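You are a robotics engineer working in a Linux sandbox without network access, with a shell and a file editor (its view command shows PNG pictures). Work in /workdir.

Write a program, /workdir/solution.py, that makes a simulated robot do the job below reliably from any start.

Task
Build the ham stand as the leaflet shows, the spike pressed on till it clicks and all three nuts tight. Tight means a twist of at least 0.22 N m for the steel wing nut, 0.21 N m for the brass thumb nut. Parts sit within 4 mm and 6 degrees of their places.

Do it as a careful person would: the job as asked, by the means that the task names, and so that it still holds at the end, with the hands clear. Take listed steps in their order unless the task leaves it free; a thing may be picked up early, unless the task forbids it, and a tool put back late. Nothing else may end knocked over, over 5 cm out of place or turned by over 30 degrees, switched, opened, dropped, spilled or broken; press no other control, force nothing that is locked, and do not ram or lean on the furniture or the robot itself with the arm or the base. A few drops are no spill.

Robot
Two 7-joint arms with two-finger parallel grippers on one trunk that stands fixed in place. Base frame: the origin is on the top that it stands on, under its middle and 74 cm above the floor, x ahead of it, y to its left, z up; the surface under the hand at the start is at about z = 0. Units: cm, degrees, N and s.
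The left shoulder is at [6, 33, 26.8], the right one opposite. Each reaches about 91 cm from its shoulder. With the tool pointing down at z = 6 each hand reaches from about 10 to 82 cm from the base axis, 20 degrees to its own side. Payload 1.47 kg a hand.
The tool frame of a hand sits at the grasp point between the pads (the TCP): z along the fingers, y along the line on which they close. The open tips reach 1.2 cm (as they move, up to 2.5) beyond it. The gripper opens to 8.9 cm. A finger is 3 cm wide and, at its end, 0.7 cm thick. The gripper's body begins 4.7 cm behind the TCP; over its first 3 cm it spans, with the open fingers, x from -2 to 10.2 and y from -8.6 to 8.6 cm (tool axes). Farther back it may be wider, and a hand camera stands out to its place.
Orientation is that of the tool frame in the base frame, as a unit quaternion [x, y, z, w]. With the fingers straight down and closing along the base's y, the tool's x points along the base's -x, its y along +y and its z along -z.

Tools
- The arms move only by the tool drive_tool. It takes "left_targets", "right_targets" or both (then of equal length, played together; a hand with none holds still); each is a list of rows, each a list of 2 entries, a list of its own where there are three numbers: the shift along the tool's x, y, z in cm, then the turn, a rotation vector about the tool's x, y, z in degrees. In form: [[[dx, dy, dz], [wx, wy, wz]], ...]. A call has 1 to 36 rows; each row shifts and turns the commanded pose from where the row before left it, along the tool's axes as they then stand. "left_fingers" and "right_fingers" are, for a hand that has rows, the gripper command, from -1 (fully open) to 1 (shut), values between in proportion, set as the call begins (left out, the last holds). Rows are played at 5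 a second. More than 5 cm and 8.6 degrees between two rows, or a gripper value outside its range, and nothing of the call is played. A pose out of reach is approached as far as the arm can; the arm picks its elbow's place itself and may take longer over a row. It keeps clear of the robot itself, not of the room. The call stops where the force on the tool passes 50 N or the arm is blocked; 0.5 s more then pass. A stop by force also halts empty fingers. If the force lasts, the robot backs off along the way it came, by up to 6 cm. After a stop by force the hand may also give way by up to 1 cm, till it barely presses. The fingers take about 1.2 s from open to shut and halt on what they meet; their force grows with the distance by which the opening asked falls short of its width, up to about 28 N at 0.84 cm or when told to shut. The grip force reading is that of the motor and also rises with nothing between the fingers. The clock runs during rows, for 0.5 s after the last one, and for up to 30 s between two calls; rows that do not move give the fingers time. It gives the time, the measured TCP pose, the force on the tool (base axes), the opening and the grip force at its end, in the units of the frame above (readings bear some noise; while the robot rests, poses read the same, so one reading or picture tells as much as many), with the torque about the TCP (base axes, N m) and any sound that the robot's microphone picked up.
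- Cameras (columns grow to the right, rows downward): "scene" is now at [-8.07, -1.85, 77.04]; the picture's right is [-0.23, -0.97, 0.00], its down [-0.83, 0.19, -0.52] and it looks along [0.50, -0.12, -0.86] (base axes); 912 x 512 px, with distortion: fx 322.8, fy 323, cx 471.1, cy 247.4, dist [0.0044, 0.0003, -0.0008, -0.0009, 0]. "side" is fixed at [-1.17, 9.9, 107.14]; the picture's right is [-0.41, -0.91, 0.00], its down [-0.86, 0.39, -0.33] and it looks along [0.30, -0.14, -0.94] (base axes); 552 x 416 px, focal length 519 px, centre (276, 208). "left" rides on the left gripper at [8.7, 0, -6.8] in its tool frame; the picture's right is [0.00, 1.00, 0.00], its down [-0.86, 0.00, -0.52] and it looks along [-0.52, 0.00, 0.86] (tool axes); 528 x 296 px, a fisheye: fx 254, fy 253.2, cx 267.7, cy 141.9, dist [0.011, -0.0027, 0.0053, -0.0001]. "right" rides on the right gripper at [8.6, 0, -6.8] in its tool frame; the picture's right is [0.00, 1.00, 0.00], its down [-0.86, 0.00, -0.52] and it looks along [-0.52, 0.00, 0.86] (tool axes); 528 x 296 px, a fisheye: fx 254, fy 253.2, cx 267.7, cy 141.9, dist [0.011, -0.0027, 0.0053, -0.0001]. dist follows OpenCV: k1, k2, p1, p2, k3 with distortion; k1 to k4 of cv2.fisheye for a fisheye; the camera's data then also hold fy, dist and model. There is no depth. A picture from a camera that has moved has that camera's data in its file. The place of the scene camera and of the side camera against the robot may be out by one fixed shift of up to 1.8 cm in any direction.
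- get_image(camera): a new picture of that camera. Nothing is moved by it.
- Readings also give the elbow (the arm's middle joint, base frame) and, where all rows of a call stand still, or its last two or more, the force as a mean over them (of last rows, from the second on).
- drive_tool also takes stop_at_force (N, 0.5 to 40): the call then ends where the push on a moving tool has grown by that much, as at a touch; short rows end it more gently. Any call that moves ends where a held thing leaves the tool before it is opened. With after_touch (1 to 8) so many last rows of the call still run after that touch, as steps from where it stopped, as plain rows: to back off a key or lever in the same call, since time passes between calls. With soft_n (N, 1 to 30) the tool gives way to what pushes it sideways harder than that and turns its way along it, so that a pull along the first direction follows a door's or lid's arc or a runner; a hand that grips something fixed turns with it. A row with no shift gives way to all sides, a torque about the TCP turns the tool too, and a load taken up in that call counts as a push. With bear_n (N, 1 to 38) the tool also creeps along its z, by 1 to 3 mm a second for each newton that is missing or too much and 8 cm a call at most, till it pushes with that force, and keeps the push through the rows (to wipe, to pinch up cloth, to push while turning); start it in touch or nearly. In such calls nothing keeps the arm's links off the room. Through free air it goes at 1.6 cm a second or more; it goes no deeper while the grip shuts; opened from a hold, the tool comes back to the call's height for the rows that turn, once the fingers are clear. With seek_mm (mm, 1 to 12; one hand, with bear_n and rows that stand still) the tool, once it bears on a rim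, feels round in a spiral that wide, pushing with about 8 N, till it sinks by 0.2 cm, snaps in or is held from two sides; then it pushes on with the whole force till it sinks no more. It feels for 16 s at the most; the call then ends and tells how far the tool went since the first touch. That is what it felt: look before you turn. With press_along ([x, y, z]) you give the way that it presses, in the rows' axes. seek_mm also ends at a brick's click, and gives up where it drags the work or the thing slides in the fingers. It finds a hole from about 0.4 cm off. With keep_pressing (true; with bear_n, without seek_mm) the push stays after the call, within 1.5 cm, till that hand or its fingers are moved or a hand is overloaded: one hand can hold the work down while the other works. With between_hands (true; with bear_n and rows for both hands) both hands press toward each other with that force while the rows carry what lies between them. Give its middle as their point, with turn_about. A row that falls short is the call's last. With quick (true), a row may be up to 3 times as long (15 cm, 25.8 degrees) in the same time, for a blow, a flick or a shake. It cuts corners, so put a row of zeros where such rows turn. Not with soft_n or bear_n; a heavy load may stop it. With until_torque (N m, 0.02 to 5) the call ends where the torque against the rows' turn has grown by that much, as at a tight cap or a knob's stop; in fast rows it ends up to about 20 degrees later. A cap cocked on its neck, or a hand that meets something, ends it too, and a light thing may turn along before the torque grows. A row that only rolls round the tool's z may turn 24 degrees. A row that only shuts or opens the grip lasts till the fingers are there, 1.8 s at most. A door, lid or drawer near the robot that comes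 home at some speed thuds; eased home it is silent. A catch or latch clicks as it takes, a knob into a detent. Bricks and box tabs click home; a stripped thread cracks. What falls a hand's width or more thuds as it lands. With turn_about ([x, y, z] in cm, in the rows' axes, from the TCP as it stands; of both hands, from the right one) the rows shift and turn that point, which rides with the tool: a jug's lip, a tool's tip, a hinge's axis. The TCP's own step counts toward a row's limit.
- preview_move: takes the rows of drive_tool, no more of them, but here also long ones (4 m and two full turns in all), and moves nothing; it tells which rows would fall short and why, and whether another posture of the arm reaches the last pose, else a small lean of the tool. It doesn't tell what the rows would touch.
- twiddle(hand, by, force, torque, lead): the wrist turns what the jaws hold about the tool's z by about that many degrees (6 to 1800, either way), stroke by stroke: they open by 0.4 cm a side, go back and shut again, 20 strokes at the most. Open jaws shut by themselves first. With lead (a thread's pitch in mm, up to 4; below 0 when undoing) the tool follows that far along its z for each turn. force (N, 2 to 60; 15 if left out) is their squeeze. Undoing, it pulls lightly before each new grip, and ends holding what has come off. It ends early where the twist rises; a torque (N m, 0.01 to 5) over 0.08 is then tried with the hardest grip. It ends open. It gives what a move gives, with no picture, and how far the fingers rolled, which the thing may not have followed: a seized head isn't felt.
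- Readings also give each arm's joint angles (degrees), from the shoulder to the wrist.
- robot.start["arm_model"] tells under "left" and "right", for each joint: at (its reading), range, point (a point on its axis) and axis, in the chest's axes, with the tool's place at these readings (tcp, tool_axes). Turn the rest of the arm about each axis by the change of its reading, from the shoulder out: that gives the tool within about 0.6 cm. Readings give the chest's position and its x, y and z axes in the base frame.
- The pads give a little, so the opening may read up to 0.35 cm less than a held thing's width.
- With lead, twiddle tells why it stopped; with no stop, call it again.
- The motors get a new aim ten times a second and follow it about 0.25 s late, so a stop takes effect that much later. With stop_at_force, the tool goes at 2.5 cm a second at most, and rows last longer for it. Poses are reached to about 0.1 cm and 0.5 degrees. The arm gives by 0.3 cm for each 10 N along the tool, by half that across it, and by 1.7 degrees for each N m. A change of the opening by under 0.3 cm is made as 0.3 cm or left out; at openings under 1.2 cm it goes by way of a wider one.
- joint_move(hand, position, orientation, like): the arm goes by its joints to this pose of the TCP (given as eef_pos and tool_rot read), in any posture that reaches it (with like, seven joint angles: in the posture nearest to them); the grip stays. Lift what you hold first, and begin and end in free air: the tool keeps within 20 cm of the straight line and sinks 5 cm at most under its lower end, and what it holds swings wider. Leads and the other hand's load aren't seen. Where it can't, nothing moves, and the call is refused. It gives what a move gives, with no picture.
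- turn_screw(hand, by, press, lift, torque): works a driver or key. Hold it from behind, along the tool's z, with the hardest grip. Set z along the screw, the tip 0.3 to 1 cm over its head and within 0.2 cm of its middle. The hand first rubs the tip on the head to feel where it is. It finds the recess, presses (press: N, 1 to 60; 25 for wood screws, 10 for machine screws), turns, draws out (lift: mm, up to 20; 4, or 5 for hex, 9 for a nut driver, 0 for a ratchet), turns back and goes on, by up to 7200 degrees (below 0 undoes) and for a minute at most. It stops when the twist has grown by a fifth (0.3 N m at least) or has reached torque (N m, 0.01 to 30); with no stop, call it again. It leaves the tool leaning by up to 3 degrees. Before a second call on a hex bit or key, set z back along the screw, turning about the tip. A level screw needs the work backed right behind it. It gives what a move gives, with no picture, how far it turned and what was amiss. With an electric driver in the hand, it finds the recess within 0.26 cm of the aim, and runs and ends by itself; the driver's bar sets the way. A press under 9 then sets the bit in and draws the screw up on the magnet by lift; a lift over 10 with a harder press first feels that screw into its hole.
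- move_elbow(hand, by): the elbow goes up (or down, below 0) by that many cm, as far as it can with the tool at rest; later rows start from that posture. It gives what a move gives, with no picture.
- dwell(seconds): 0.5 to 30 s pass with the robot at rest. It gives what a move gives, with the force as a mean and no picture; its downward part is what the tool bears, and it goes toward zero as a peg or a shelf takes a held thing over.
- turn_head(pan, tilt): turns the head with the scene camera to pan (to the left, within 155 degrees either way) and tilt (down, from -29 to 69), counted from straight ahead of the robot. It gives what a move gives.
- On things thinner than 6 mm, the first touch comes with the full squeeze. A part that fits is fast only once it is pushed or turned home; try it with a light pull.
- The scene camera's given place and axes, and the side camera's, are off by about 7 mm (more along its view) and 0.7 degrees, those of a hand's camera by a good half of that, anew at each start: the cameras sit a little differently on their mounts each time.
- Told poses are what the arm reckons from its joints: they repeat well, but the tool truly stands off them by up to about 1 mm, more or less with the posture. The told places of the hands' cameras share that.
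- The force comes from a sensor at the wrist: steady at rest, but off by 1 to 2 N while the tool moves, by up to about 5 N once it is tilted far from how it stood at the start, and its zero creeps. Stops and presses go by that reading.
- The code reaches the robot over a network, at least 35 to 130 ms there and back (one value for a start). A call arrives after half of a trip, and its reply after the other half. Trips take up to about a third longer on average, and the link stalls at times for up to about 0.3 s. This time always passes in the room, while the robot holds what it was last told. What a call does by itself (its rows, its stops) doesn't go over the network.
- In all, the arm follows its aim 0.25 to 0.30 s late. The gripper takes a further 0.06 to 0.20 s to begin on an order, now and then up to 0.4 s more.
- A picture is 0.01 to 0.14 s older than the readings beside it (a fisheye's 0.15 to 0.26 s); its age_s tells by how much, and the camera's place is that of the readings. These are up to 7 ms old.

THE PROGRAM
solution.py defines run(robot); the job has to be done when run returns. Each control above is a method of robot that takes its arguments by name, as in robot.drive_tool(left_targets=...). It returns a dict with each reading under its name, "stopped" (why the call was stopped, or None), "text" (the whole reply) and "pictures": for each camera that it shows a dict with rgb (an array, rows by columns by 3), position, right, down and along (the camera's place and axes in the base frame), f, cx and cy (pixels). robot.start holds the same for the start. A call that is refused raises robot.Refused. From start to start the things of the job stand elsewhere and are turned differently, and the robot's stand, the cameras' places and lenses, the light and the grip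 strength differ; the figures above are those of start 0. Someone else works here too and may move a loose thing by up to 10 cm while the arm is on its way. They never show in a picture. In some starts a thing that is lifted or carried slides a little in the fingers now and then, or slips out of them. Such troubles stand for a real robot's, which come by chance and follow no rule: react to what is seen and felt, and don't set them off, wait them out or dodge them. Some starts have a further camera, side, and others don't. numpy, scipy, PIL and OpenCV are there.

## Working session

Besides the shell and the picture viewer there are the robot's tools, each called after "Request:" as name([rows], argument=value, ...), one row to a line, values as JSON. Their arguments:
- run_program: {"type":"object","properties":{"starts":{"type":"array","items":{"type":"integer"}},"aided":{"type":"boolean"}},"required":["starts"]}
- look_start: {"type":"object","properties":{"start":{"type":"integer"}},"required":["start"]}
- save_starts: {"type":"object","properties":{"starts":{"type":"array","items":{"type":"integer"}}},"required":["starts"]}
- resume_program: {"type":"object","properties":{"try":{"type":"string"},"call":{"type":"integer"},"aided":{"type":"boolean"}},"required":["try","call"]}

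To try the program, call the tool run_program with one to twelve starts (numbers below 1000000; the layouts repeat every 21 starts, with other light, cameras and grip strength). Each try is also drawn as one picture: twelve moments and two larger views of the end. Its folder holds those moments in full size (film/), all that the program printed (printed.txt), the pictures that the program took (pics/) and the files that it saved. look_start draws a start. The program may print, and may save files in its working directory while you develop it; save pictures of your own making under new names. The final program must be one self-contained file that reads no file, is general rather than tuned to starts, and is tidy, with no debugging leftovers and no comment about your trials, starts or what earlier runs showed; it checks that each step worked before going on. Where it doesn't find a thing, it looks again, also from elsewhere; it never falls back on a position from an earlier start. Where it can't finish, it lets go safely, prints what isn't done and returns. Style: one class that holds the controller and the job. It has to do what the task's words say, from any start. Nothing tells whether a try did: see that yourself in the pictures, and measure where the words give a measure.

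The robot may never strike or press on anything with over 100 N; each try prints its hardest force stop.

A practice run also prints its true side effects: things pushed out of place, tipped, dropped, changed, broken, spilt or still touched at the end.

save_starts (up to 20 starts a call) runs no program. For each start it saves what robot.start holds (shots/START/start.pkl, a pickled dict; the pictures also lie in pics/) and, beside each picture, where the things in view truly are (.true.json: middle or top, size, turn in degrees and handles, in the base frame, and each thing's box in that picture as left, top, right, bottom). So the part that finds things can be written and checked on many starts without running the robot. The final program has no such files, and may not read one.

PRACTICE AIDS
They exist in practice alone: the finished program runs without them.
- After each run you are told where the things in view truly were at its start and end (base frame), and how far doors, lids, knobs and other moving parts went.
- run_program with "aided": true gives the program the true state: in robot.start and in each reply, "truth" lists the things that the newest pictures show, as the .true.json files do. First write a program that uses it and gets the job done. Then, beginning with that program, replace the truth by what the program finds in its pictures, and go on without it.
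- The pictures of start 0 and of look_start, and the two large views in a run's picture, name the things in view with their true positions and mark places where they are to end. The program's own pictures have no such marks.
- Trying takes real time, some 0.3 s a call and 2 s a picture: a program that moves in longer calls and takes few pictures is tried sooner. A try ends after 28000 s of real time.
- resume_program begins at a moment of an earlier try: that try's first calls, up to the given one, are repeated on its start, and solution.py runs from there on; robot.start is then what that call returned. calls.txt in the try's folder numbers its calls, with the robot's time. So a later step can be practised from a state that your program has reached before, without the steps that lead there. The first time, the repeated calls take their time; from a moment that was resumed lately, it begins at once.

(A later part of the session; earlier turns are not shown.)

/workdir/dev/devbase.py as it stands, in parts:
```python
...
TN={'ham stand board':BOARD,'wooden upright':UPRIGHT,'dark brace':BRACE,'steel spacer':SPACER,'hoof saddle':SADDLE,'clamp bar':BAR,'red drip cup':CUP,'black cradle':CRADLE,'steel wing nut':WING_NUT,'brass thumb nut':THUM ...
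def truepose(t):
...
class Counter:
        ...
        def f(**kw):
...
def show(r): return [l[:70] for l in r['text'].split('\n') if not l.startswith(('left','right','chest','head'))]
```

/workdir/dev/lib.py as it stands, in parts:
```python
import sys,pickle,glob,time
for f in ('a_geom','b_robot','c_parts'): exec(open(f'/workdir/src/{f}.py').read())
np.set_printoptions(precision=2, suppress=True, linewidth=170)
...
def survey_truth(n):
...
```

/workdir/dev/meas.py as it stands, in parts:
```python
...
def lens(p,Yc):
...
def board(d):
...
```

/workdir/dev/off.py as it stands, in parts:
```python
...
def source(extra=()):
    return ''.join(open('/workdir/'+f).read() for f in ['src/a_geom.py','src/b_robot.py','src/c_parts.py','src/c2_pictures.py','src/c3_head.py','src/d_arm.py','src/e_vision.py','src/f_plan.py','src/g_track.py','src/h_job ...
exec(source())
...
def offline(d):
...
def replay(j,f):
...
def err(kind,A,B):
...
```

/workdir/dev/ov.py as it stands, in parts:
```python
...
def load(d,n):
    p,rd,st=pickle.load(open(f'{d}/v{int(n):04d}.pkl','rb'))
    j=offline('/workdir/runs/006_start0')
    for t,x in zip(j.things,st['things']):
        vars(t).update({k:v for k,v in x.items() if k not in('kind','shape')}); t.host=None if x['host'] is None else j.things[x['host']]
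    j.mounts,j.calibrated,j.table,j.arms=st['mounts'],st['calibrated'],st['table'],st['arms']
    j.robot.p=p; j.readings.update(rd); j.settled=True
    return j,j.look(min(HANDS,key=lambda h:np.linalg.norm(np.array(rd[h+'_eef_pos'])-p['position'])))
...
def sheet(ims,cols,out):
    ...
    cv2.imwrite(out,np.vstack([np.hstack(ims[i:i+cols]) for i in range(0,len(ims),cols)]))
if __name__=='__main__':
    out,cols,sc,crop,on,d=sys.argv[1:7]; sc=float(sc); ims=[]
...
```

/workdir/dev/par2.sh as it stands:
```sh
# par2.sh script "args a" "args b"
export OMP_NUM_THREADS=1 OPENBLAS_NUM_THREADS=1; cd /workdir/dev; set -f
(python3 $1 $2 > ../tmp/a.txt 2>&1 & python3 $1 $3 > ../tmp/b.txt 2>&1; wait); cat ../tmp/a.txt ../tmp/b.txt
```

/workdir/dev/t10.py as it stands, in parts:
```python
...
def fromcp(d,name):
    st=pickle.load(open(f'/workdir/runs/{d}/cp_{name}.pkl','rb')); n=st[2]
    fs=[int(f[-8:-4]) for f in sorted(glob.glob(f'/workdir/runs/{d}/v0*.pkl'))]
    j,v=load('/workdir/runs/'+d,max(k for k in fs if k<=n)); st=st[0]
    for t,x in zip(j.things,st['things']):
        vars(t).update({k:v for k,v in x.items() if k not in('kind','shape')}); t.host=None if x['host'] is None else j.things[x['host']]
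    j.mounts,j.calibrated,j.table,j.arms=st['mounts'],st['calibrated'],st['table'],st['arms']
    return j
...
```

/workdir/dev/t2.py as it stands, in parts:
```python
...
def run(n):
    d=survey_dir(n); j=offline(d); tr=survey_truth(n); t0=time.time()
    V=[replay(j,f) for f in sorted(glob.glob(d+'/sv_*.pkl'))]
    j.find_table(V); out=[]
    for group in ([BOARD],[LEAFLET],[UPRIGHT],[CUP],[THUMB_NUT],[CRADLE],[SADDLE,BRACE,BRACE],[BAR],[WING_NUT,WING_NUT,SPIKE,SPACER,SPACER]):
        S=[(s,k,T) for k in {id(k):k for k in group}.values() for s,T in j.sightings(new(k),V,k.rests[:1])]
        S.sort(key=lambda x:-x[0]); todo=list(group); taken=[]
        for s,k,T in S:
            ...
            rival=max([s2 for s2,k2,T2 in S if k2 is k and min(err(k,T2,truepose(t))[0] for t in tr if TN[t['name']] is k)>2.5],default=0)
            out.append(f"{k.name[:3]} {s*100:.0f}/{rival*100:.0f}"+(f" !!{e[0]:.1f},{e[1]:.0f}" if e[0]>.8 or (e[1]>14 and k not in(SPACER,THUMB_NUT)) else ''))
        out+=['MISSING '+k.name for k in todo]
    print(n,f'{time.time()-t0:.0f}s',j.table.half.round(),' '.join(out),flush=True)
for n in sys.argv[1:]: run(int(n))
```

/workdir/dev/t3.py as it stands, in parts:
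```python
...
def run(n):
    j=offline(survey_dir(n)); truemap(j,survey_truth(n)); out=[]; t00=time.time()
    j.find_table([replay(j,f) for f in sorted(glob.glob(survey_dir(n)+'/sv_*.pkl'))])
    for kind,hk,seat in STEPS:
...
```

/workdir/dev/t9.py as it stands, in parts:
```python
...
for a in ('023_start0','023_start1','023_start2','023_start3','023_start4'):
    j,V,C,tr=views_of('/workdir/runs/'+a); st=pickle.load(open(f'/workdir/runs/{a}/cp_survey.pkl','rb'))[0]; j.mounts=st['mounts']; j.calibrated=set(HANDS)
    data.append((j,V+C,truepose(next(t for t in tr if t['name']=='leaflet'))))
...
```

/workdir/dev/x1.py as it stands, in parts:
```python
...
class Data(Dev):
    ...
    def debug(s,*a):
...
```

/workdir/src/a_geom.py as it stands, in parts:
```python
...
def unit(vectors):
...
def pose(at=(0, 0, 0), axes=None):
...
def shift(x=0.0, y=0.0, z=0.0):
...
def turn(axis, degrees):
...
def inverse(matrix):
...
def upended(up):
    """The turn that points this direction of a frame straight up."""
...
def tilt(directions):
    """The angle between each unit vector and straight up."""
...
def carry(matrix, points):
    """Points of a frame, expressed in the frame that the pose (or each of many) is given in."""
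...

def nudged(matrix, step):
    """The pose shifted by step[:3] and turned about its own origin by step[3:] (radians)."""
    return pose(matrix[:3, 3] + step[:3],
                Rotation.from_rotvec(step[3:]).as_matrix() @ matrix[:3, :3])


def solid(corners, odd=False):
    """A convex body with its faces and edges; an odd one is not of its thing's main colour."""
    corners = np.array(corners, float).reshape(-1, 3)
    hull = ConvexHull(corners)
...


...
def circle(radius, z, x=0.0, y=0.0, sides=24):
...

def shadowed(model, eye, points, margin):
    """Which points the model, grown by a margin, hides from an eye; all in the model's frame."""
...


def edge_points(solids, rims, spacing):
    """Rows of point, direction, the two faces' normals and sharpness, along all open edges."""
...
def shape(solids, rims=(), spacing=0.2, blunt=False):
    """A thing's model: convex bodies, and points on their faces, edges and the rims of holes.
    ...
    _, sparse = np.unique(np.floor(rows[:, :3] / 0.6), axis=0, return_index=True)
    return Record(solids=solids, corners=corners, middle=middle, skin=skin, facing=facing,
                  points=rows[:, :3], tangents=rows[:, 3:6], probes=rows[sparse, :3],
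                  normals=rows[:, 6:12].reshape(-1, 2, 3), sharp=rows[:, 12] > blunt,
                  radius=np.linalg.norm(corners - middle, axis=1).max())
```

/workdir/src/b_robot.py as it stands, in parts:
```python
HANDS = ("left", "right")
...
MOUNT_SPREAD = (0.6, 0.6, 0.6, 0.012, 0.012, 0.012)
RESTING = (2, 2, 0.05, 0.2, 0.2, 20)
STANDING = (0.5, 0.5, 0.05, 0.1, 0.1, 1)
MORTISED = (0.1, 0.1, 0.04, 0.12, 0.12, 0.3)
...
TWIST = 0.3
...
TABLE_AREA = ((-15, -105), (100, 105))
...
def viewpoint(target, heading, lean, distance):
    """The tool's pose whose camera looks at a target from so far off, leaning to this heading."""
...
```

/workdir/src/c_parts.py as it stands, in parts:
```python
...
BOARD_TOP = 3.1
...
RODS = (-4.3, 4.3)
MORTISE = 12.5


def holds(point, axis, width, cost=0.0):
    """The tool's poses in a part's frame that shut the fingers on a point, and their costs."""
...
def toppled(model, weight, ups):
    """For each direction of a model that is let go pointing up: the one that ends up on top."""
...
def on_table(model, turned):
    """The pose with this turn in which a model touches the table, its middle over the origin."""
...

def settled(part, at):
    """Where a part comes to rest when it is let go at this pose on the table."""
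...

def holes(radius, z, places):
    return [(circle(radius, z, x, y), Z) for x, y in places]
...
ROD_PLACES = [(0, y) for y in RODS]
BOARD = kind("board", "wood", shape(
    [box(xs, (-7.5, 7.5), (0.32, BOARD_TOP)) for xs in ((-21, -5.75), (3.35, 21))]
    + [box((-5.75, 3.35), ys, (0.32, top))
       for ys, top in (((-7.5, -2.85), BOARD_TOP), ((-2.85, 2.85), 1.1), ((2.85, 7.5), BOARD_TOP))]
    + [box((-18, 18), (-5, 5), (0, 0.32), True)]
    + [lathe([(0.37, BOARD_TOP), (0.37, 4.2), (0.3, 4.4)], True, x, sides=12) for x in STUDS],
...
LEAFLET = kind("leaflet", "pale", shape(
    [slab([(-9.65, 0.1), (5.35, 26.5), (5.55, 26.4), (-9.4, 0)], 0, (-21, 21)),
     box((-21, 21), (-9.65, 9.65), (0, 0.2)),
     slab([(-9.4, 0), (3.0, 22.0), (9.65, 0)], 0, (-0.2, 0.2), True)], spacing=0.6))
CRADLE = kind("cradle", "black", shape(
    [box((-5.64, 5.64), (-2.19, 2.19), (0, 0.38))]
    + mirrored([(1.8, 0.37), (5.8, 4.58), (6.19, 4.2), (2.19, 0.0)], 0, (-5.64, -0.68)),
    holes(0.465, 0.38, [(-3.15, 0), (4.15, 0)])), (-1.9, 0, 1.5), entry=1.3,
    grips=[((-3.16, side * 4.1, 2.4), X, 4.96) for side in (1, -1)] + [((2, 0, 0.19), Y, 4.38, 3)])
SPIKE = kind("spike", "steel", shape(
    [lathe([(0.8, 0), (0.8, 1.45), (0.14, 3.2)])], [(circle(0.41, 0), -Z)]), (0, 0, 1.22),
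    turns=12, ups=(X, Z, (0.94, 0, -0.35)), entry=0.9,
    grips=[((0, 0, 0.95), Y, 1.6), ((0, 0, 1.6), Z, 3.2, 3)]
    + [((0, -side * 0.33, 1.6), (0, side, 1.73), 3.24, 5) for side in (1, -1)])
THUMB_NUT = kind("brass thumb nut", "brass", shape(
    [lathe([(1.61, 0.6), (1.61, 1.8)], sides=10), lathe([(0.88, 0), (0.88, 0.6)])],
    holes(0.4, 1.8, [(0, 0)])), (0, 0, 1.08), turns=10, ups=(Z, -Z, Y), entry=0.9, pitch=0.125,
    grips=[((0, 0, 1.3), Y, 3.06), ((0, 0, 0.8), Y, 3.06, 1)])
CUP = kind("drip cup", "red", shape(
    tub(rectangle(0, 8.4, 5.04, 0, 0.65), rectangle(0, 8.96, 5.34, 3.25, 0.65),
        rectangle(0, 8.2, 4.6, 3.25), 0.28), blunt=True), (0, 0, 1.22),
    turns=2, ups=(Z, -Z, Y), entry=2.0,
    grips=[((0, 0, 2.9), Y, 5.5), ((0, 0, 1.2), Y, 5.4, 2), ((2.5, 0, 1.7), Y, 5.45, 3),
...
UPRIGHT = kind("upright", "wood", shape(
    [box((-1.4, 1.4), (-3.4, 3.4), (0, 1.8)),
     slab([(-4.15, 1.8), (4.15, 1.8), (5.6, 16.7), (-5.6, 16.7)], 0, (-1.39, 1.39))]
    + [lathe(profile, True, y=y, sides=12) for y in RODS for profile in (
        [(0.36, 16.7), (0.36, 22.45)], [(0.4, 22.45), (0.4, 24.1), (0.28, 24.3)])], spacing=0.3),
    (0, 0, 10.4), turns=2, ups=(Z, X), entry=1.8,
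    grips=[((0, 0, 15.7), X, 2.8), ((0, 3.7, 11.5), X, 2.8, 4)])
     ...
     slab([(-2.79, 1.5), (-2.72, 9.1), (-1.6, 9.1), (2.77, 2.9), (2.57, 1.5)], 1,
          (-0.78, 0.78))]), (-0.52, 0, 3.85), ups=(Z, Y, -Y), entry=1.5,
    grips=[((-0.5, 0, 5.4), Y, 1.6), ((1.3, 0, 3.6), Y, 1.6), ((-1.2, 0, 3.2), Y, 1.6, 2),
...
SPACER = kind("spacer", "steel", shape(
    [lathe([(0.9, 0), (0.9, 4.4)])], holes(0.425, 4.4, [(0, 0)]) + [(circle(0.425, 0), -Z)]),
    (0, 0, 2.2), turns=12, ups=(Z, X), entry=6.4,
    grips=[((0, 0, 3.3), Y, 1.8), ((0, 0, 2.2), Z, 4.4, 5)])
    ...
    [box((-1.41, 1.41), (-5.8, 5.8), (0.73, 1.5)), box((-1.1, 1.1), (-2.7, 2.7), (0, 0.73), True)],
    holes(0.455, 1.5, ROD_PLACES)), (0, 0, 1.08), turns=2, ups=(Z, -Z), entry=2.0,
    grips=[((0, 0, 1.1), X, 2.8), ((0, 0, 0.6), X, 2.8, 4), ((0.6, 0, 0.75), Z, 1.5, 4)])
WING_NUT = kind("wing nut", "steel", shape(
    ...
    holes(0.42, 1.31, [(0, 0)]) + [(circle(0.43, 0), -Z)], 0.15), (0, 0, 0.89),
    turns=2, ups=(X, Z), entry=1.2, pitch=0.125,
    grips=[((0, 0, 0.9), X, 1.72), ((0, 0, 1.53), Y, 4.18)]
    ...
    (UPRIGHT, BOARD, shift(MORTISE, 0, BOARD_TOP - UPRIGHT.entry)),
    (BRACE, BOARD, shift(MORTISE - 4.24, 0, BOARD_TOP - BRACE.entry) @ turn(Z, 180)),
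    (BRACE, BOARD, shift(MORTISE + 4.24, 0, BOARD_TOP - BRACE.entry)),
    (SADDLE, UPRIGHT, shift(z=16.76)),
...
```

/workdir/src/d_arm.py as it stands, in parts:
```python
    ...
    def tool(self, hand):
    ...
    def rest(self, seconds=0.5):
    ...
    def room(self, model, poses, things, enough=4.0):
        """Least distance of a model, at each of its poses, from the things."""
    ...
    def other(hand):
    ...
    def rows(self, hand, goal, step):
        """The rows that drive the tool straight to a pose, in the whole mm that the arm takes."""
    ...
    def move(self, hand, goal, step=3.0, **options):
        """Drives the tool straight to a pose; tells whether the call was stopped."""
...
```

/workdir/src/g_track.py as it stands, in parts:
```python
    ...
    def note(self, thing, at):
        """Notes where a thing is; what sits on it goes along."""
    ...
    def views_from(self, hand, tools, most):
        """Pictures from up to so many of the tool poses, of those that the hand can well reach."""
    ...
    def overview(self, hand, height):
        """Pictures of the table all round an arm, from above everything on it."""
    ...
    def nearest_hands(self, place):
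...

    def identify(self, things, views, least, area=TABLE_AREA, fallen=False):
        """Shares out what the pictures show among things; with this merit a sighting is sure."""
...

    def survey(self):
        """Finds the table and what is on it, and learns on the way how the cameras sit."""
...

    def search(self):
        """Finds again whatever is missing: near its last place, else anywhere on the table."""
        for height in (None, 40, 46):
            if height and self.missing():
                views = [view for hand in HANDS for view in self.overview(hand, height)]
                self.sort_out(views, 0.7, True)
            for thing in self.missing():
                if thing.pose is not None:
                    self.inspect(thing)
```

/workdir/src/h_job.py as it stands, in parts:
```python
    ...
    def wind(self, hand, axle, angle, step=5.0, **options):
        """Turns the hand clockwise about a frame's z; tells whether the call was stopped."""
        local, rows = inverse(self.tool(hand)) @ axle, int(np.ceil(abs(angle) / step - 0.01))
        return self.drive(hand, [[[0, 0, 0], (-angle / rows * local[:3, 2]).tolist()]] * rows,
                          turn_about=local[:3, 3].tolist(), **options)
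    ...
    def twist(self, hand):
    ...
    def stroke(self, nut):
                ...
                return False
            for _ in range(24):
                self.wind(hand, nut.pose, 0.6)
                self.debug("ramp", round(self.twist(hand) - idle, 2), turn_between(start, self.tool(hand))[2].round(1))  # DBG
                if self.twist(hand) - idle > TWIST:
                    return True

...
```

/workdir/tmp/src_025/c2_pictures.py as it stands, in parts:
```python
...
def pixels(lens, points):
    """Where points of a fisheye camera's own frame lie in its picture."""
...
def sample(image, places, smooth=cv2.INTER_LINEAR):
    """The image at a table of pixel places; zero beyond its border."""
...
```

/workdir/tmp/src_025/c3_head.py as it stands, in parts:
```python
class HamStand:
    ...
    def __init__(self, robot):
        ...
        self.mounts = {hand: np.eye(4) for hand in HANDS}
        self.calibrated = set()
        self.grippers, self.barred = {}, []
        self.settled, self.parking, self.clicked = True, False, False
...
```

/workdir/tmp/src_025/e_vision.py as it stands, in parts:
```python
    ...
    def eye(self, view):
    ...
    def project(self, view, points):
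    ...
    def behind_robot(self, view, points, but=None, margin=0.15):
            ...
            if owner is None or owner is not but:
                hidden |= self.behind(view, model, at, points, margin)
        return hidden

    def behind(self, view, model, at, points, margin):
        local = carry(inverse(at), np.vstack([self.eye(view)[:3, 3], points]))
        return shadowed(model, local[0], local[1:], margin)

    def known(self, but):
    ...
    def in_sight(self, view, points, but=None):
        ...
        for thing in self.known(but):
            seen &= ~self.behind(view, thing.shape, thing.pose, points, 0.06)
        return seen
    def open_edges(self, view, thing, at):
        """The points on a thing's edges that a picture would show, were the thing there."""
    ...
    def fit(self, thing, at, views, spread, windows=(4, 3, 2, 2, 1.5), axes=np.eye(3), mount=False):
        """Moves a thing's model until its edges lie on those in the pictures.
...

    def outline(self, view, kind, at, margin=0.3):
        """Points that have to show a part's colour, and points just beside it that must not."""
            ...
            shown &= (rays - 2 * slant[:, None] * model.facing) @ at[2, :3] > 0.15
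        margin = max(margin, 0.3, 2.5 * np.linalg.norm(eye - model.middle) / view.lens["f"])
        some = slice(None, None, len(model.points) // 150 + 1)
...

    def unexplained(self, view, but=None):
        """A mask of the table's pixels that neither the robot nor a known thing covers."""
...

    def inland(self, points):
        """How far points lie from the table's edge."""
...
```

```bash
cd /workdir; cp -r src tmp/src_026; python3 - <<'E'
def sub(p,a,b,n=1):
    s=open(p).read(); assert s.count(a)>=1,(p,a); assert n!=1 or s.count(a)==1,(p,a,s.count(a)); open(p,'w').write(s.replace(a,b))
def between(p,a,b,new):
    s=open(p).read(); i=s.index(a); k=s.index(b,i) if b else len(s); open(p,'w').write(s[:i]+new+s[k:])
A='src/a_geom.py'
between(A,'def nudged','def solid','''def nudged(matrix, step):
    """Poses shifted by step[:3] and turned about their own origins by step[3:] (radians)."""
    moved = matrix.copy()
    moved[..., :3, :3] = Rotation.from_rotvec(step[..., 3:]).as_matrix() @ matrix[..., :3, :3]
    moved[..., :3, 3] += step[..., :3]
    return moved


''')
between(A,'def shadowed','def edge_points','''def free_shares(model, eye, points, margin):
    """How much of the way from an eye to each point lies before the model, grown by a margin."""
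    rays = points - eye
    nearest = np.clip(rays @ (model.middle - eye) / (rays ** 2).sum(axis=1), 0, 1)
    near = np.flatnonzero(np.linalg.norm(eye + nearest[:, None] * rays - model.middle, axis=1)
                          < model.radius + 2 * abs(margin))
    shares = np.ones(len(points))
    for body in model.solids if len(near) else ():
        outside = body.planes[:, :3] @ eye + body.planes[:, 3] - margin
        closing = -rays[near] @ body.planes[:, :3].T + 1e-12
        crossing = outside / closing
        enters = np.where(closing > 0, crossing, 0).max(axis=1, initial=0)
        leaves = np.where(closing < 0, crossing, 1).min(axis=1, initial=1)
        shares[near] = np.minimum(shares[near], np.where(enters < leaves, enters, 1))
    return shares


def shadowed(model, eye, points, margin):
    """Which points the model hides from an eye; all in the model's frame."""
    return free_shares(model, eye, points, margin) < 1


''')
C='src/c_parts.py'
between(C,'def settled','def holes','''def squared(part, at):
    """The same pose, named so that a spacer is right way up and a lying round part is unrolled."""
    if part is SPACER and at[2, 2] < 0:
        at = at @ pose(2 * part.shape.middle) @ turn(X, 180)
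    if part.round and tilt(at[:3, 2]) > 5:
        at = at @ turn(Z, np.degrees(np.arctan2(at[2, 1], at[2, 0])))
    return at


def settled(part, at):
    """Where a part comes to rest when it is let go at this pose on the table."""
    corners = carry(at, part.shape.corners)
    foot = corners[corners[:, 2] < corners[:, 2].min() + 0.05].mean(axis=0)
    up = at[:3, :3] @ toppled(part.shape, part.weight, at[None, 2, :3])[0]
    at = squared(part, pose(foot) @ upended(up) @ pose(-foot) @ at)
    return shift(z=-carry(at, part.shape.corners)[:, 2].min()) @ at


def aspects(model):
    """For each of the directions all round: how squarely each point of the skin shows from there."""
    return np.array([np.clip(model.facing @ way, 0, 1)
                     * ~shadowed(model, model.middle + 60 * way, model.skin, -0.03)
                     for way in ALL_ROUND], np.float32)


def kind(name, colour, model, weight=None, turns=1, ups=(Z,), laid=1, grips=(), entry=0.0,
         pitch=0.0):
    """A sort of part: its look, its centre of weight, its symmetry, and how it can be gripped.

    It looks the same in so many turns about z. It can rest with any of the ups on top, and is laid
    out in one of the first few of these ways. A grip is a point, the line on which the fingers
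    close there, the width, and a cost. It meets what takes it at the height entry over its seat.
    """
    return Record(name=name, colour=colour, shape=model, weight=weight, round=turns > 10,
                  rests=np.array([on_table(model, upended(up)) for up in ups]), laid=laid,
                  entry=entry, pitch=pitch, grips=[holds(*grip) for grip in grips],
                  stances=stances(model, weight) if grips else [], aspects=aspects(model),
                  symmetries=np.array([turn(Z, 360 * k / turns) for k in range(turns)]))


''')
sub(C,'MORTISE = 12.5\n','MORTISE = 12.5\nALL_ROUND = np.vstack([circle(np.cos(angle), np.sin(angle), sides=int(20 * np.cos(angle)))\n                       for angle in np.linspace(-1.41, 1.41, 10)])\n')
sub(C,"(-1.9, 0, 1.5), entry=1.3,\n","(-1.9, 0, 1.5), entry=1.3,\n    ups=(Z, -Z, X, (-0.55, 0, -0.83)),\n")
sub(C,"(0, 0, 1.08), turns=10, ups=(Z, -Z, Y), entry=0.9, pitch=0.125,\n","(0, 0, 1.08),\n    turns=10, ups=(Z, -Z, Y, (0, 0.67, 0.75)), entry=0.9, pitch=0.125,\n")
sub(C,"turns=2, ups=(Z, -Z, Y), entry=2.0","turns=2, ups=(Z, -Z, (0, 1, 0.09), (1, 0, 0.09)), entry=2.0")
sub(C,"turns=2, ups=(Z, X), entry=1.8","turns=2, ups=(Z, X, (0, 0.99, 0.1)), entry=1.8")
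sub(C,"ups=(Z, Y, -Y), entry=1.5","ups=(Z, Y, -Y, X, (-0.82, 0, -0.58)), entry=1.5")
sub(C,"    holes(0.455, 1.5, ROD_PLACES)), (0, 0, 1.08), turns=2, ups=(Z, -Z), entry=2.0,","    holes(0.455, 1.5, ROD_PLACES)), (0, 0, 1.08),\n    turns=2, ups=(Z, -Z, X, (0.92, 0, 0.39)), entry=2.0,")
sub(C,"turns=2, ups=(X, Z), entry=1.2, pitch=0.125,","turns=2, ups=(X, (0.95, 0.32, 0), (0.95, -0.32, 0), Z, -Z, (0.85, 0, -0.52)), laid=3,\n    entry=1.2, pitch=0.125,")
sub(C,"shift(MORTISE - 4.24, 0, BOARD_TOP","shift(MORTISE - 4.33, 0, BOARD_TOP")
sub(C,"shift(MORTISE + 4.24, 0, BOARD_TOP","shift(MORTISE + 4.33, 0, BOARD_TOP")
sub(A,"""    return Record(solids=solids, corners=corners, middle=middle, skin=skin, facing=facing,
                  points=rows[:, :3], tangents=rows[:, 3:6], probes=rows[sparse, :3],
                  normals=rows[:, 6:12].reshape(-1, 2, 3), sharp=rows[:, 12] > blunt,
                  radius=np.linalg.norm(corners - middle, axis=1).max())""","""    radius = np.linalg.norm(corners - middle, axis=1).max()
    odd = Record(solids=[body for body in solids if body.odd], middle=middle, radius=radius)
    return Record(solids=solids, corners=corners, middle=middle, radius=radius, odd=odd, skin=skin,
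                  facing=facing, points=rows[:, :3], tangents=rows[:, 3:6], probes=rows[sparse, :3],
                  normals=rows[:, 6:12].reshape(-1, 2, 3), sharp=rows[:, 12] > blunt)""")
V='src/e_vision.py'
sub(V,'''    def behind(self, view, model, at, points, margin):
        local = carry(inverse(at), np.vstack([self.eye(view)[:3, 3], points]))
        return shadowed(model, local[0], local[1:], margin)
''','''    def before(self, view, model, at, points, margin):
        """How much of the camera's way to each point lies before a model at this pose."""
        local = carry(inverse(at), np.vstack([self.eye(view)[:3, 3], points]))
        return free_shares(model, local[0], local[1:], margin)
''')
sub(V,"hidden |= self.behind(view, model, at, points, margin)","hidden |= self.before(view, model, at, points, margin) < 1")
sub(V,"seen &= ~self.behind(view, thing.shape, thing.pose, points, 0.06)","seen &= self.before(view, thing.shape, thing.pose, points, 0.06) == 1")
sub(V,'''    def outline(self, view, kind, at, margin=0.3):''','''    def outline(self, view, kind, at):''')
sub(V,"margin = max(margin, 0.3, 2.5","margin = max(0.3, 2.5")
between(V,'    def unexplained','    def inland','''    def layer(self, view, colour, but=None):
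        """Per pixel: the colour where it tells of an unknown thing, where that is, and the depth."""
        ground = self.ground(view)
        points = ground.reshape(-1, 3)
        if not view.shades:
            view.shades.append((None, self.behind_robot(view, points, margin=0.4)))
        blind, free = view.shades[0][1] | (self.inland(points) < 1.5), np.ones(len(points))
        for thing in self.known(but):
            shade = next((shade for at, shade in view.shades if at is thing.pose), None)
            if shade is None:
                shade = [self.before(view, model, thing.pose, points,
                                     1.5 if thing.kind is LEAFLET else 0.3)
                         for model in (thing.shape, thing.shape.odd)]
                view.shades.append((thing.pose, shade))
            free = np.minimum(free, shade[0])
            blind |= shade[thing.kind.colour not in (colour, LEAFLET.colour)] < 1
        depth = free * np.linalg.norm(points - self.eye(view)[:3, 3], axis=1)
        telling, depth = (cv2.resize(values.reshape(ground.shape[:2]).astype(np.float32),
                                     view.image.shape[1::-1]) for values in (~blind, depth))
        return np.dstack([view.maps[colour] * telling, telling, depth])

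    def evidence(self, view, layer, points):
        """For a table of points: the colour that a layer shows there, and whether it can tell."""
        shown = sample(layer, self.project(view, points))
        nearer = np.linalg.norm(points - self.eye(view)[:3, 3], axis=2) < shown[..., 2] + 0.3
        return shown[..., :2] * nearer[..., None]

    def likely_spots(self, kind, layers, area, heights):
        """The places in an area (corner, corner) where the pictures agree on a part's colour."""
        step = np.clip(kind.shape.radius / 5, 0.4, 2)
        xs, ys = np.meshgrid(*[np.arange(low, high, step) for low, high in zip(*area)])
        heats = []
        for height in heights:
            grid = np.dstack(np.broadcast_arrays(xs, ys, height))
            sums = sum(self.evidence(view, layer, grid) for view, layer in layers)
            heats.append(cv2.GaussianBlur(sums[..., 0] / (sums[..., 1] + 0.7) * (self.inland(grid) > 1),
                                          (0, 0), kind.shape.radius / step / 3))
        heat = np.max(heats, axis=0)
        peaks = (heat == cv2.dilate(heat, np.ones((9, 9)))) & (heat > max(0.015, heat.max() / 6))
        spots = np.dstack([xs, ys, np.array(heights)[np.argmax(heats, axis=0)]])
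        return spots[peaks][np.argsort(-heat[peaks])[:6]]

    def coverage(self, kind, centres, layers):
        """For each pose of a part's middle: how much of its colour it covers, less other colours."""
        some, total = slice(None, None, 2), 0
        points = carry(centres, kind.shape.skin[some] - kind.shape.middle)
        for view, layer in layers:
            towards = unit(self.eye(view)[:3, 3] - centres[:, :3, 3])
            aspect = (np.einsum("ni,nij->nj", towards, centres[:, :3, :3]) @ ALL_ROUND.T).argmax(axis=1)
            shown = kind.aspects[aspect, some]
            if kind.colour == "steel":
                upward = centres[:, 2, :3] @ kind.shape.facing[some].T
                shown = shown * (2 * shown * upward - towards[:, 2:] > 0.15)
            total += (shown * (self.evidence(view, layer, points) @ (2.5, -1))).mean(axis=1)
        return total / len(layers) / kind.aspects.mean()

    def best_poses(self, kind, layers, starts, freedom):
        """Scatters a part's pose ever more finely round the best ones; gives the best unlike few.

        Freedom tells along and about which axes it may move.
        """
        radius, centres = kind.shape.radius, starts @ pose(kind.shape.middle)
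        for count, distance, angle, keep in ((2000, 1, 2, 40), (1200, 0.4, 0.3, 16),
                                             (640, 0.2, 0.15, 8), (400, 0.08, 0.06, 4)):
            steps = self.chance.normal(size=(count, 6)) * freedom * np.repeat(
                (distance * max(radius / 3, 0.8), angle), 3)
            trials = np.vstack([centres, nudged(centres[np.arange(count) % len(centres)], steps)])
            scores = self.coverage(kind, trials, layers)
            order = np.argsort(-scores)[:400]
            trials, centres = trials[order[scores[order] > max(0.01, scores.max() / 3)]], []
            while len(trials) and len(centres) < keep:
                centres.append(trials[0])
                unlike = (trials[:, None] - trials[0] @ kind.symmetries) * (1, 1, 1, 1 / radius)
                trials = trials[np.linalg.norm(unlike, axis=(2, 3)).min(axis=1) > 0.6]
            if not centres:
                return []
            centres = np.array(centres)
        return centres @ pose(-kind.shape.middle)

    def rated(self, thing, at, views, spread):
        """Fits a thing to pictures; gives how well they then show it there, and the pose."""
        windows = (7, 5, 3, 2) if thing.shape.radius > 15 else (3, 2, 2)
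        at, edges = self.fit(thing, at, views, spread, windows)
        likeness, seen = np.transpose([self.likeness(thing, at, view) for view in views])
        return np.sqrt(max(likeness @ seen, 0) / (seen.sum() + 0.25) * edges), at

    def sightings(self, thing, views, area, top):
        """What the pictures show that could be this thing: merits and poses.

        It is sought as it is laid out or, with a top, lying in any way up to that height.
        """
        kind, found = thing.kind, []
        rests = kind.rests[:None if top else kind.laid]
        layers = [(view, self.layer(view, kind.colour, thing)) for view in views]
        skins = [carry(rest, kind.shape.skin)[kind.shape.facing @ rest[2, :3] > -0.3, 2] for rest in rests]
        heights = {round(skin.max() if kind.colour == "steel" else skin.mean(), 1) for skin in skins}
        for spot in self.likely_spots(kind, layers, area, [*heights, *np.arange(2.5, top, 1.3)]):
            around = spot + circle(kind.shape.radius / 2, 0, sides=8)
            best = sorted(layers, key=lambda pair: -self.evidence(*pair, around[None])[..., 1].mean()
                          / np.linalg.norm(self.eye(pair[0])[:3, 3] - spot))[:4]
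            families = [(shift(*spot[:2]) @ rests, (1, 1, 0, 0, 0, 1), RESTING, 1.0),
                        (pose(spot - kind.shape.middle)[None], 1, ANYHOW, 0.9)]
            for starts, freedom, spread, odds in families[:1 + (top > 0)]:
                for at in self.best_poses(kind, best, starts, freedom):
                    merit, at = self.rated(thing, at, [view for view, _ in best], spread)
                    if self.height(kind.shape, at) > -0.4:
                        found.append((odds * merit, squared(kind, at)))
        return found

    def find_table(self, views):
        """The table's top as the smallest rectangle round the blue that the pictures show."""
        self.table, points = Record(pose=np.eye(4), half=np.array([150, 150])), []
        for view in views:
            ground = self.ground(view)
            blue = cv2.erode(self.layer(view, "table")[..., 0], np.ones((7, 7)))[1::3, 1::3] > 0.7
            near = np.linalg.norm(ground - self.eye(view)[:3, 3], axis=2) < 85
            points.append(ground[blue & near])
        middle, size, angle = cv2.minAreaRect(np.vstack(points)[:, :2].astype(np.float32))
        self.table = Record(pose=shift(*middle) @ turn(Z, angle), half=np.array(size) / 2)

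''')
sub('src/b_robot.py',"RESTING = (2, 2, 0.05, 0.2, 0.2, 20)\n","ANYHOW = (1, 1, 1, 12, 12, 12)\nRESTING = (2, 2, 0.05, 0.2, 0.2, 20)\n")
sub('src/c3_head.py',"        self.calibrated = set()\n","        self.calibrated, self.chance = set(), np.random.default_rng(0)\n")
G='src/g_track.py'
between(G,'    def identify','    def survey','''    def identify(self, things, views, least, area=TABLE_AREA, top=0):
        """Shares out what the pictures show among things; with this merit a sighting is sure."""
        kinds = {thing.kind.name: thing for thing in things}
        found = [(merit, name, at) for name, thing in kinds.items()
                 for merit, at in self.sightings(thing, views, area, top) if merit > 0.25]
        placed = [thing for thing in self.known(None) if not (top and thing.kind.colour == "wood")]
        for merit, name, at in sorted(found, key=lambda sighting: -sighting[0]):
            thing = next((thing for thing in things if thing.kind.name == name), None)
            if thing and self.room(thing.shape, at[None], placed, 0)[0] > -0.3:
                self.debug("found", name, f"{merit:.2f}", carry(at, thing.shape.middle[None])[0], at[2, :3], self.height(thing.shape, at).round(1))  # DBG
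                things = [other for other in things if other is not thing]
                placed.append(thing)
                self.note(thing, at)
                thing.sure = merit > least

    def recheck(self, views):
        """Marks the loose things as missing that the pictures do not show where they were."""
        for thing in self.known(self.board):
            if thing.kind.grips and not thing.host and thing.kind is not SPIKE:
                likeness, seen = np.transpose([self.likeness(thing, thing.pose, view)
                                               for view in views])
                thing.sure = seen.sum() < 1 or likeness @ seen > 0.3 * seen.sum()
                if not thing.sure: self.debug("gone", thing.kind.name, likeness, seen)  # DBG

    def inspect(self, thing, least):
        """Looks closely for a thing round the place where it is thought to be."""
        place = carry(thing.pose, thing.shape.middle[None])[0]
        distance, views = 23 + 1.3 * thing.shape.radius, []
        first = self.chance.uniform(0, 120)
        tools = [viewpoint(place, first + heading + 60 * k, lean, distance + farther)
                 for k, (lean, farther) in enumerate([(50, 0), (30, 0), (35, 4), (15, 8), (35, 16)])
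                 for heading in (0, 120, 240)]
        for hand in self.nearest_hands(place):
            views += self.views_from(hand, tools, 4 - len(views)) if len(views) < 3 else []
        if views:
            self.recheck(views)
            near = [other for other in self.missing() if other.pose is not None
                    and np.linalg.norm((other.pose - thing.pose)[:2, 3]) < 15]
            self.identify(near, views, least, (place[:2] - 16, place[:2] + 16), max(place[2] + 4, 9))

    def missing(self):
        return [thing for thing in self.things if not (thing.sure or thing.hand)]

    def sort_out(self, views, least, top=0):
        """Looks for all that is missing, the large things first so that they explain their pixels."""
        for smallest in (4, 0):
            for steel in (False, True):
                self.identify([thing for thing in self.missing() if thing.shape.radius > smallest
                               and (thing.kind.colour == "steel") == steel], views, least, top=top)

''')
between(G,'    def search',None,'''    def search(self):
        """Finds again whatever is missing: near its last place, else anywhere on the table."""
        for height, least in ((None, 0.6), (42, 0.55), (48, 0.45)):
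            if height and self.missing():
                views = [view for hand in HANDS for view in self.overview(hand, height)]
                self.recheck(views)
                self.sort_out(views, 1, 7)
            for thing in self.missing():
                if thing.pose is not None and not thing.sure:
                    self.inspect(thing, least)
''')
H='src/h_job.py'
sub(H,"        local, rows = inverse(self.tool(hand)) @ axle, int(np.ceil(abs(angle) / step - 0.01))\n","        local, rows = inverse(self.tool(hand)) @ axle, int(np.clip(round(abs(angle) / step), 1, 36))\n")
sub(H,'''            for _ in range(24):
                self.wind(hand, nut.pose, 0.6)
''','''            twists = [0, 0]
            for _ in range(24):
                self.wind(hand, nut.pose, 0.6)
                twists.append(self.twist(hand) - idle)
''')
sub(H,"                if self.twist(hand) - idle > TWIST:\n","                if np.mean(twists[-3:]) > TWIST:\n")
E
cat > dev/t7.py <<'E'
# survey replay: t7.py dirs...
from ov import *
cv2.setNumThreads(1)
def views_of(d):
    fs=sorted(glob.glob(d+'/sv_*.pkl'))
    if fs:
        j=offline(d); return j,[replay(j,f) for f in fs],[],survey_truth(int(d.split('start')[1]))
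    n=pickle.load(open(d+'/cp_survey.pkl','rb'))[2]; j=offline('/workdir/runs/006_start0'); j.arms=pickle.load(open(d+'/cp_survey.pkl','rb'))[0]['arms']
    V=[replay(j,f) for f in sorted(glob.glob(d+'/v0*.pkl')) if int(f[-8:-4])<=n]
    k=sum(v.told[2,3]>42 for v in V[:10])
    return j,V[:k],V[k:],pickle.load(open(d+'/truth.pkl','rb'))
def run(d,only=None):
    j,V,C,tr=views_of(d); t0=time.time(); merits={}
    j.debug=lambda *a: merits.setdefault(a[1],[]).append(a[2][1:]) if a[0]=='found' else 0
    j.find_table(V)
    for kind in (BOARD,LEAFLET,UPRIGHT):
        if only and kind.name not in only: continue
        j.identify([t for t in j.missing() if t.kind is kind],V,0.45)
    if not only:
        for h in HANDS:
            for w in ((14,10,7,5,3),(3,2,2,1.5)): j.board.pose,f=j.fit(j.board,j.board.pose,[v for v in V+C if v.hand==h],(.7,.7,.01,.05,.05,2),w,mount=True)
        j.calibrated=set(HANDS)
        for v in V: v.shades=[]
        j.sort_out(V+C,0.55)
    out=[]
    for t in j.things:
        if only and t.kind.name not in only: continue
        if t.pose is None: out.append('NONE '+t.kind.name); continue
        e=min([err(t.kind,t.pose,truepose(u)) for u in tr if TN[u['name']] is t.kind],default=(0,0))
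        m=merits[t.kind.name].pop(0)
        out.append(t.kind.name[:3]+m+('' if t.sure else '?')+(f' ({e[0]:.1f},{e[1]:.0f})' if only else f' !!{e[0]:.1f},{e[1]:.0f}' if e[0]>.8 or (e[1]>14 and t.kind not in(SPACER,THUMB_NUT)) else ''))
    print(d.split('/')[-1],f'{time.time()-t0:.0f}s',' '.join(out),flush=True)
if __name__=='__main__':
    only=os.environ.get('ONLY')
    for a in sys.argv[1:]:
        for d in sorted(glob.glob(f'/workdir/runs/{a}')): run(d,only and only.split(','))
E
cd dev; ls ../runs/*/cp_survey.pkl | wc -l; ls ../runs/*/sv_00*.pkl ../runs/*/sv_0.pkl 2>/dev/null | cut -d/ -f3 | uniq | tr '\n' ' '; bash par2.sh t7.py "025_start[0-2]" "025_start[3-5]"
```

```text
20
025_start0 16s boa.77 lea.89 cra.68 !!6.2,180 spi.75 bra.81 dri.80 upr.67 bra.80 bra.80 sad.82 spa.77 spa.77 cla.90 win.85 win.75
025_start1 15s boa.82 lea.59 cra.72 spi.78 bra.76 dri.82 upr.88 bra.83 bra.83 sad.78 spa.64 spa.55 cla.90 win.72 win.69 !!0.1,19
025_start2 16s boa.92 lea.42 cra.78 spi.74 bra.79 dri.85 upr.91 bra.83 bra.76 sad.85 spa.69 spa.64 cla.84 win.79 win.77
025_start3 16s boa.75 lea.38 cra.74 spi.73 bra.72 dri.73 upr.77 bra.80 bra.72 sad.83 spa.66 spa.64 cla.86 win.74 win.69
025_start4 16s boa.80 lea.32 cra.75 spi.76 bra.78 dri.77 upr.76 bra.73 bra.71 sad.85 spa.77 spa.67 cla.90 win.85 win.80
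025_start5 15s boa.76 !!0.0,180 lea.73 cra.76 spi.78 bra.81 dri.83 upr.82 bra.76 bra.75 sad.81 spa.81 spa.79 cla.90 win.83 win.71 !!0.1,19
```

```bash
cd /workdir; cat > dev/ed.py <<'E'
def sub(p,a,b,n=1):
    p='/workdir/src/'+p; s=open(p).read(); assert s.count(a)>=1,(p,a); assert n!=1 or s.count(a)==1,(p,a,s.count(a)); open(p,'w').write(s.replace(a,b))
def between(p,a,b,new):
    p='/workdir/src/'+p; s=open(p).read(); i=s.index(a); k=s.index(b,i) if b else len(s); open(p,'w').write(s[:i]+new+s[k:])
A,B,C,P,H3,D,V,F,G,H='a_geom.py b_robot.py c_parts.py c2_pictures.py c3_head.py d_arm.py e_vision.py f_plan.py g_track.py h_job.py'.split()
E
cd dev; python3 - <<'E'
from ed import *
between(V,'    def rated','    def sightings','''    def rated(self, thing, at, layers, spread):
        """Fits a thing to pictures; gives how well they then show it there, and the pose."""
        windows = (7, 5, 3, 2) if thing.shape.radius > 15 else (3, 2, 2)
        at, edges = self.fit(thing, at, [view for view, _ in layers], spread, windows)
        colour, weight = 0.0, 0.25
        for view, layer in layers:
            inside, beside = self.outline(view, thing.kind, at)
            if len(inside):
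                on, off = (self.evidence(view, layer, points[None])[0].mean(axis=0)
                           for points in (inside, beside))
                colour, weight = colour + on[0] - off[0], weight + on[1]
        return np.sqrt(max(colour, 0) / weight * edges), at

''')
sub(V,"self.rated(thing, at, [view for view, _ in best], spread)","self.rated(thing, at, best, spread)")
E
cat > t22.py <<'E'
from t7 import *
d='/workdir/runs/025_start0'
j,V,C,tr=views_of(d); j.find_table(V)
for kind in (BOARD,LEAFLET,UPRIGHT): j.identify([t for t in j.missing() if t.kind is kind],V,0.45)
for h in HANDS:
    for w in ((14,10,7,5,3),(3,2,2,1.5)): j.board.pose,f=j.fit(j.board,j.board.pose,[v for v in V+C if v.hand==h],(.7,.7,.01,.05,.05,2),w,mount=True)
j.calibrated=set(HANDS)
for v in V: v.shades=[]
th=j.things[2]; T=truepose(next(u for u in tr if TN[u['name']] is CRADLE))
for k in range(3):
    print([(round(m,2),np.round(err(CRADLE,a,T),1).tolist()) for m,a in j.sightings(th,V+C,TABLE_AREA,0) if m>.2])
layers=[(v,j.layer(v,'black',th)) for v in V+C]; print(j.likely_spots(CRADLE,layers,TABLE_AREA,[2]),T[:3,3])
E
python3 t22.py
```

```text
[(np.float32(0.43), [0.8, 0.3]), (np.float32(0.66), [6.2, 180.0]), (np.float32(0.22), [2.7, 121.5]), (np.float32(0.21), [1.3, 23.8])]
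[(np.float32(0.42), [0.9, 0.2]), (np.float32(0.66), [6.2, 179.9]), (np.float32(0.24), [3.0, 128.3]), (np.float32(0.2), [1.2, 22.4])]
[(np.float32(0.43), [0.8, 0.3]), (np.float32(0.66), [6.2, 179.9]), (np.float32(0.22), [2.7, 121.6]), (np.float32(0.21), [1.1, 24.3])]
[[27.95 11.81  2.  ]] [28.5 15.1  0. ]
```

```bash
cd /workdir/dev; cat >> t22.py <<'E'
spot=np.array([27.95,11.81,2]); around = spot + circle(CRADLE.shape.radius / 2, 0, sides=8)
best = sorted(layers, key=lambda pair: -j.evidence(*pair, around[None])[..., 1].mean()/ np.linalg.norm(j.eye(pair[0])[:3, 3] - spot))[:4]
print(j.rated(th,T,best,RESTING)[0], j.coverage(CRADLE,(T@pose(CRADLE.shape.middle))[None],best))
S=sorted(j.sightings(th,V+C,TABLE_AREA,0),key=lambda s:-s[0])
ims=[]
for v,l in best:
    c=j.project(v,spot[None])[0].astype(int); sc=3
    im=cv2.resize(np.ascontiguousarray(v.lens['rgb'][...,::-1]),None,fx=sc,fy=sc,interpolation=cv2.INTER_CUBIC); m=cv2.resize((l[...,[0,0,0]]*255).astype(np.uint8),None,fx=sc,fy=sc)
    for at,col in((T,(0,255,0)),(S[0][1],(0,0,255))):
        for u in j.project(v,carry(at,th.shape.points[j.open_edges(v,th,at)])): cv2.circle(m,tuple(((u+.5)*sc-.5).round().astype(int)),0,col,-1)
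    ims.append(np.vstack([cv2.getRectSubPix(x,(360,300),tuple(map(float,c*sc))) for x in(im,m)]))
sheet(ims,4,'../tmp/o.png')
E
python3 t22.py | tail -1
```

```text
0.79740834 [1.41]
```

View /workdir/tmp/o.png

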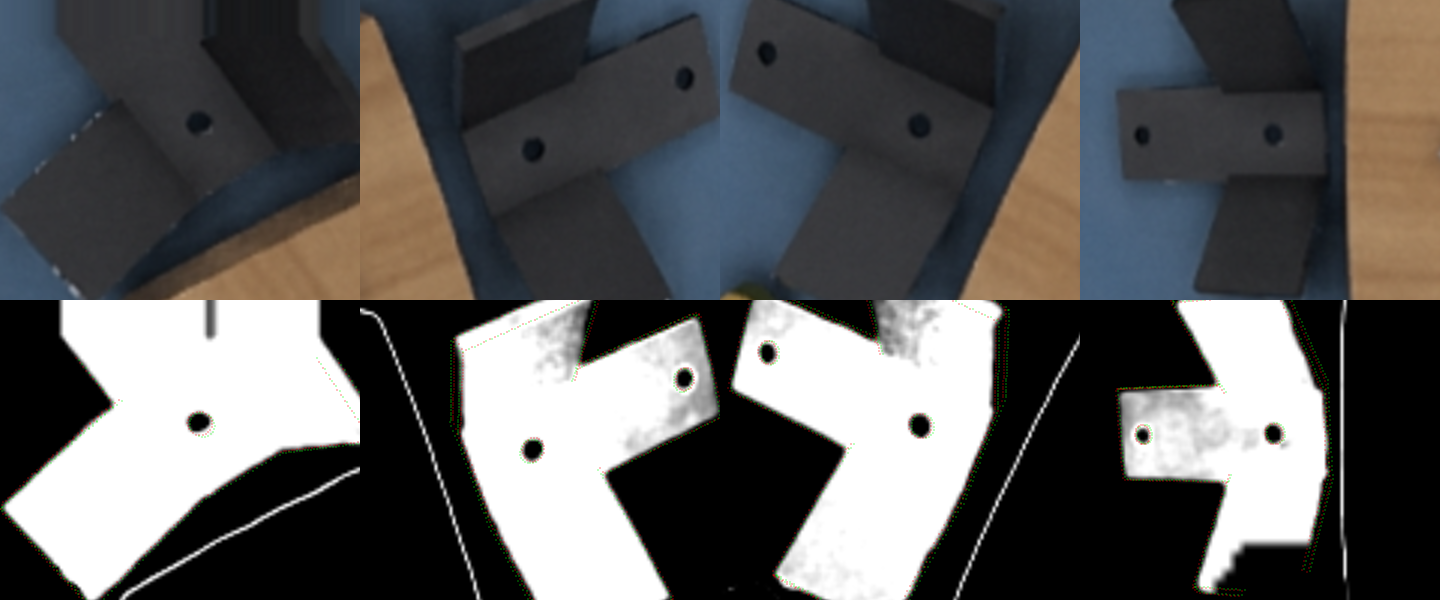

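```bash
cd /workdir/dev; python3 - <<'E'
from ed import *
between(C,'def aspects','def kind','''def aspects(model):
    """For each of the directions all round: which points of the skin show from there."""
    return np.array([~shadowed(model, model.middle + 60 * way, model.skin, -0.03)
                     for way in ALL_ROUND])


''')
between(V,'    def coverage','    def best_poses','''    def coverage(self, kind, centres, layers):
        """For each pose of a part's middle: how much of its colour it covers, less other colours."""
        points = carry(centres, kind.shape.skin[::2] - kind.shape.middle)
        facing, total = kind.shape.facing[::2].T, 0
        for view, layer in layers:
            towards = unit(self.eye(view)[:3, 3] - centres[:, :3, 3])
            local = np.einsum("ni,nij->nj", towards, centres[:, :3, :3])
            shown = np.clip(local @ facing, 0, 1) * kind.aspects[(local @ ALL_ROUND.T).argmax(axis=1), ::2]
            if kind.colour == "steel":
                shown *= 2 * shown * (centres[:, 2, :3] @ facing) - towards[:, 2:] > 0.15
            total += (shown * (self.evidence(view, layer, points) @ (2.5, -1))).mean(axis=1)
        return total / len(layers)

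''')
sub(V,"max(0.01, scores.max() / 3)","max(0.001, scores.max() / 3)")
sub(V,"windows = (7, 5, 3, 2) if thing.shape.radius > 15 else (3, 2, 2)","windows = (8, 6, 4, 3, 2) if thing.shape.radius > 4 else (3, 2, 2)")
E
python3 t22.py | head -3; bash par2.sh t7.py "025_start[0-5]" "025_start[6-9] 025_start1[01]"
```

```text
[(np.float32(0.8), [0.1, 0.2]), (np.float32(0.66), [6.2, 179.9]), (np.float32(0.24), [3.0, 125.5]), (np.float32(0.26), [1.2, 15.3])]
[(np.float32(0.8), [0.1, 0.2]), (np.float32(0.66), [6.2, 180.0]), (np.float32(0.22), [3.0, 131.2]), (np.float32(0.26), [1.2, 15.4])]
[(np.float32(0.8), [0.1, 0.2]), (np.float32(0.66), [6.2, 179.9]), (np.float32(0.26), [1.1, 12.6]), (np.float32(0.23), [3.0, 131.0])]
025_start0 17s boa.85 lea.90 cra.80 spi.75 bra.81 dri.80 upr.84 bra.80 bra.80 sad.82 spa.77 spa.76 cla.91 win.85 win.75
025_start1 17s boa.86 lea.69 !!1.3,179 cra.68 spi.78 bra.79 dri.83 upr.90 bra.84 bra.84 sad.76 spa.48? !!36.7,4 spa.36? !!68.7,4 cla.90 win.73 win.70 !!0.1,19
025_start2 17s boa.91 lea.52 !!1.1,5 cra.78 spi.73 bra.79 dri.85 upr.91 bra.83 bra.77 sad.85 spa.66 spa.65 cla.84 win.79 win.77
025_start3 15s boa.83 lea.70 cra.74 spi.71 bra.77 dri.77 upr.81 bra.82 bra.72 sad.85 spa.68 spa.68 cla.83 win.74 win.67
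025_start4 15s boa.79 lea.82 cra.74 spi.76 bra.82 dri.82 upr.84 bra.73 bra.72 sad.84 spa.77 spa.68 cla.91 win.85 win.81
025_start5 13s boa.74 !!0.0,180 lea.62 cra.79 spi.78 bra.80 dri.76 upr.82 bra.77 bra.76 sad.81 spa.81 spa.80 cla.90 win.83 win.70 !!0.0,19
025_start6 15s boa.92 lea.88 cra.80 spi.75 bra.83 dri.80 upr.87 bra.79 bra.78 sad.84 spa.76 spa.64 cla.93 win.75 win.74
025_start7 17s boa.82 lea.78 cra.76 spi.76 bra.80 dri.78 upr.78 bra.77 bra.70 sad.87 spa.73 spa.55? cla.92 win.81 win.80
025_start8 17s boa.86 lea.57 !!1.9,180 cra.80 spi.78 bra.75 dri.83 upr.88 bra.78 bra.77 sad.81 spa.79 spa.58 !!9.3,11 cla.89 win.75 win.74
025_start9 16s boa.87 lea.44 cra.83 spi.79 bra.78 dri.81 upr.84 bra.81 bra.81 sad.82 spa.76 spa.73 cla.87 win.85 win.67 !!0.3,21
025_start10 15s boa.90 lea.87 cra.76 spi.77 bra.80 dri.78 upr.87 bra.87 bra.77 sad.85 spa.64 spa.63 !!12.4,14 cla.86 win.81 win.80
025_start11 17s boa.79 lea.36 cra.79 spi.75 bra.79 dri.79 upr.80 bra.83 bra.73 sad.80 spa.77 spa.77 cla.85 win.78 win.76
```

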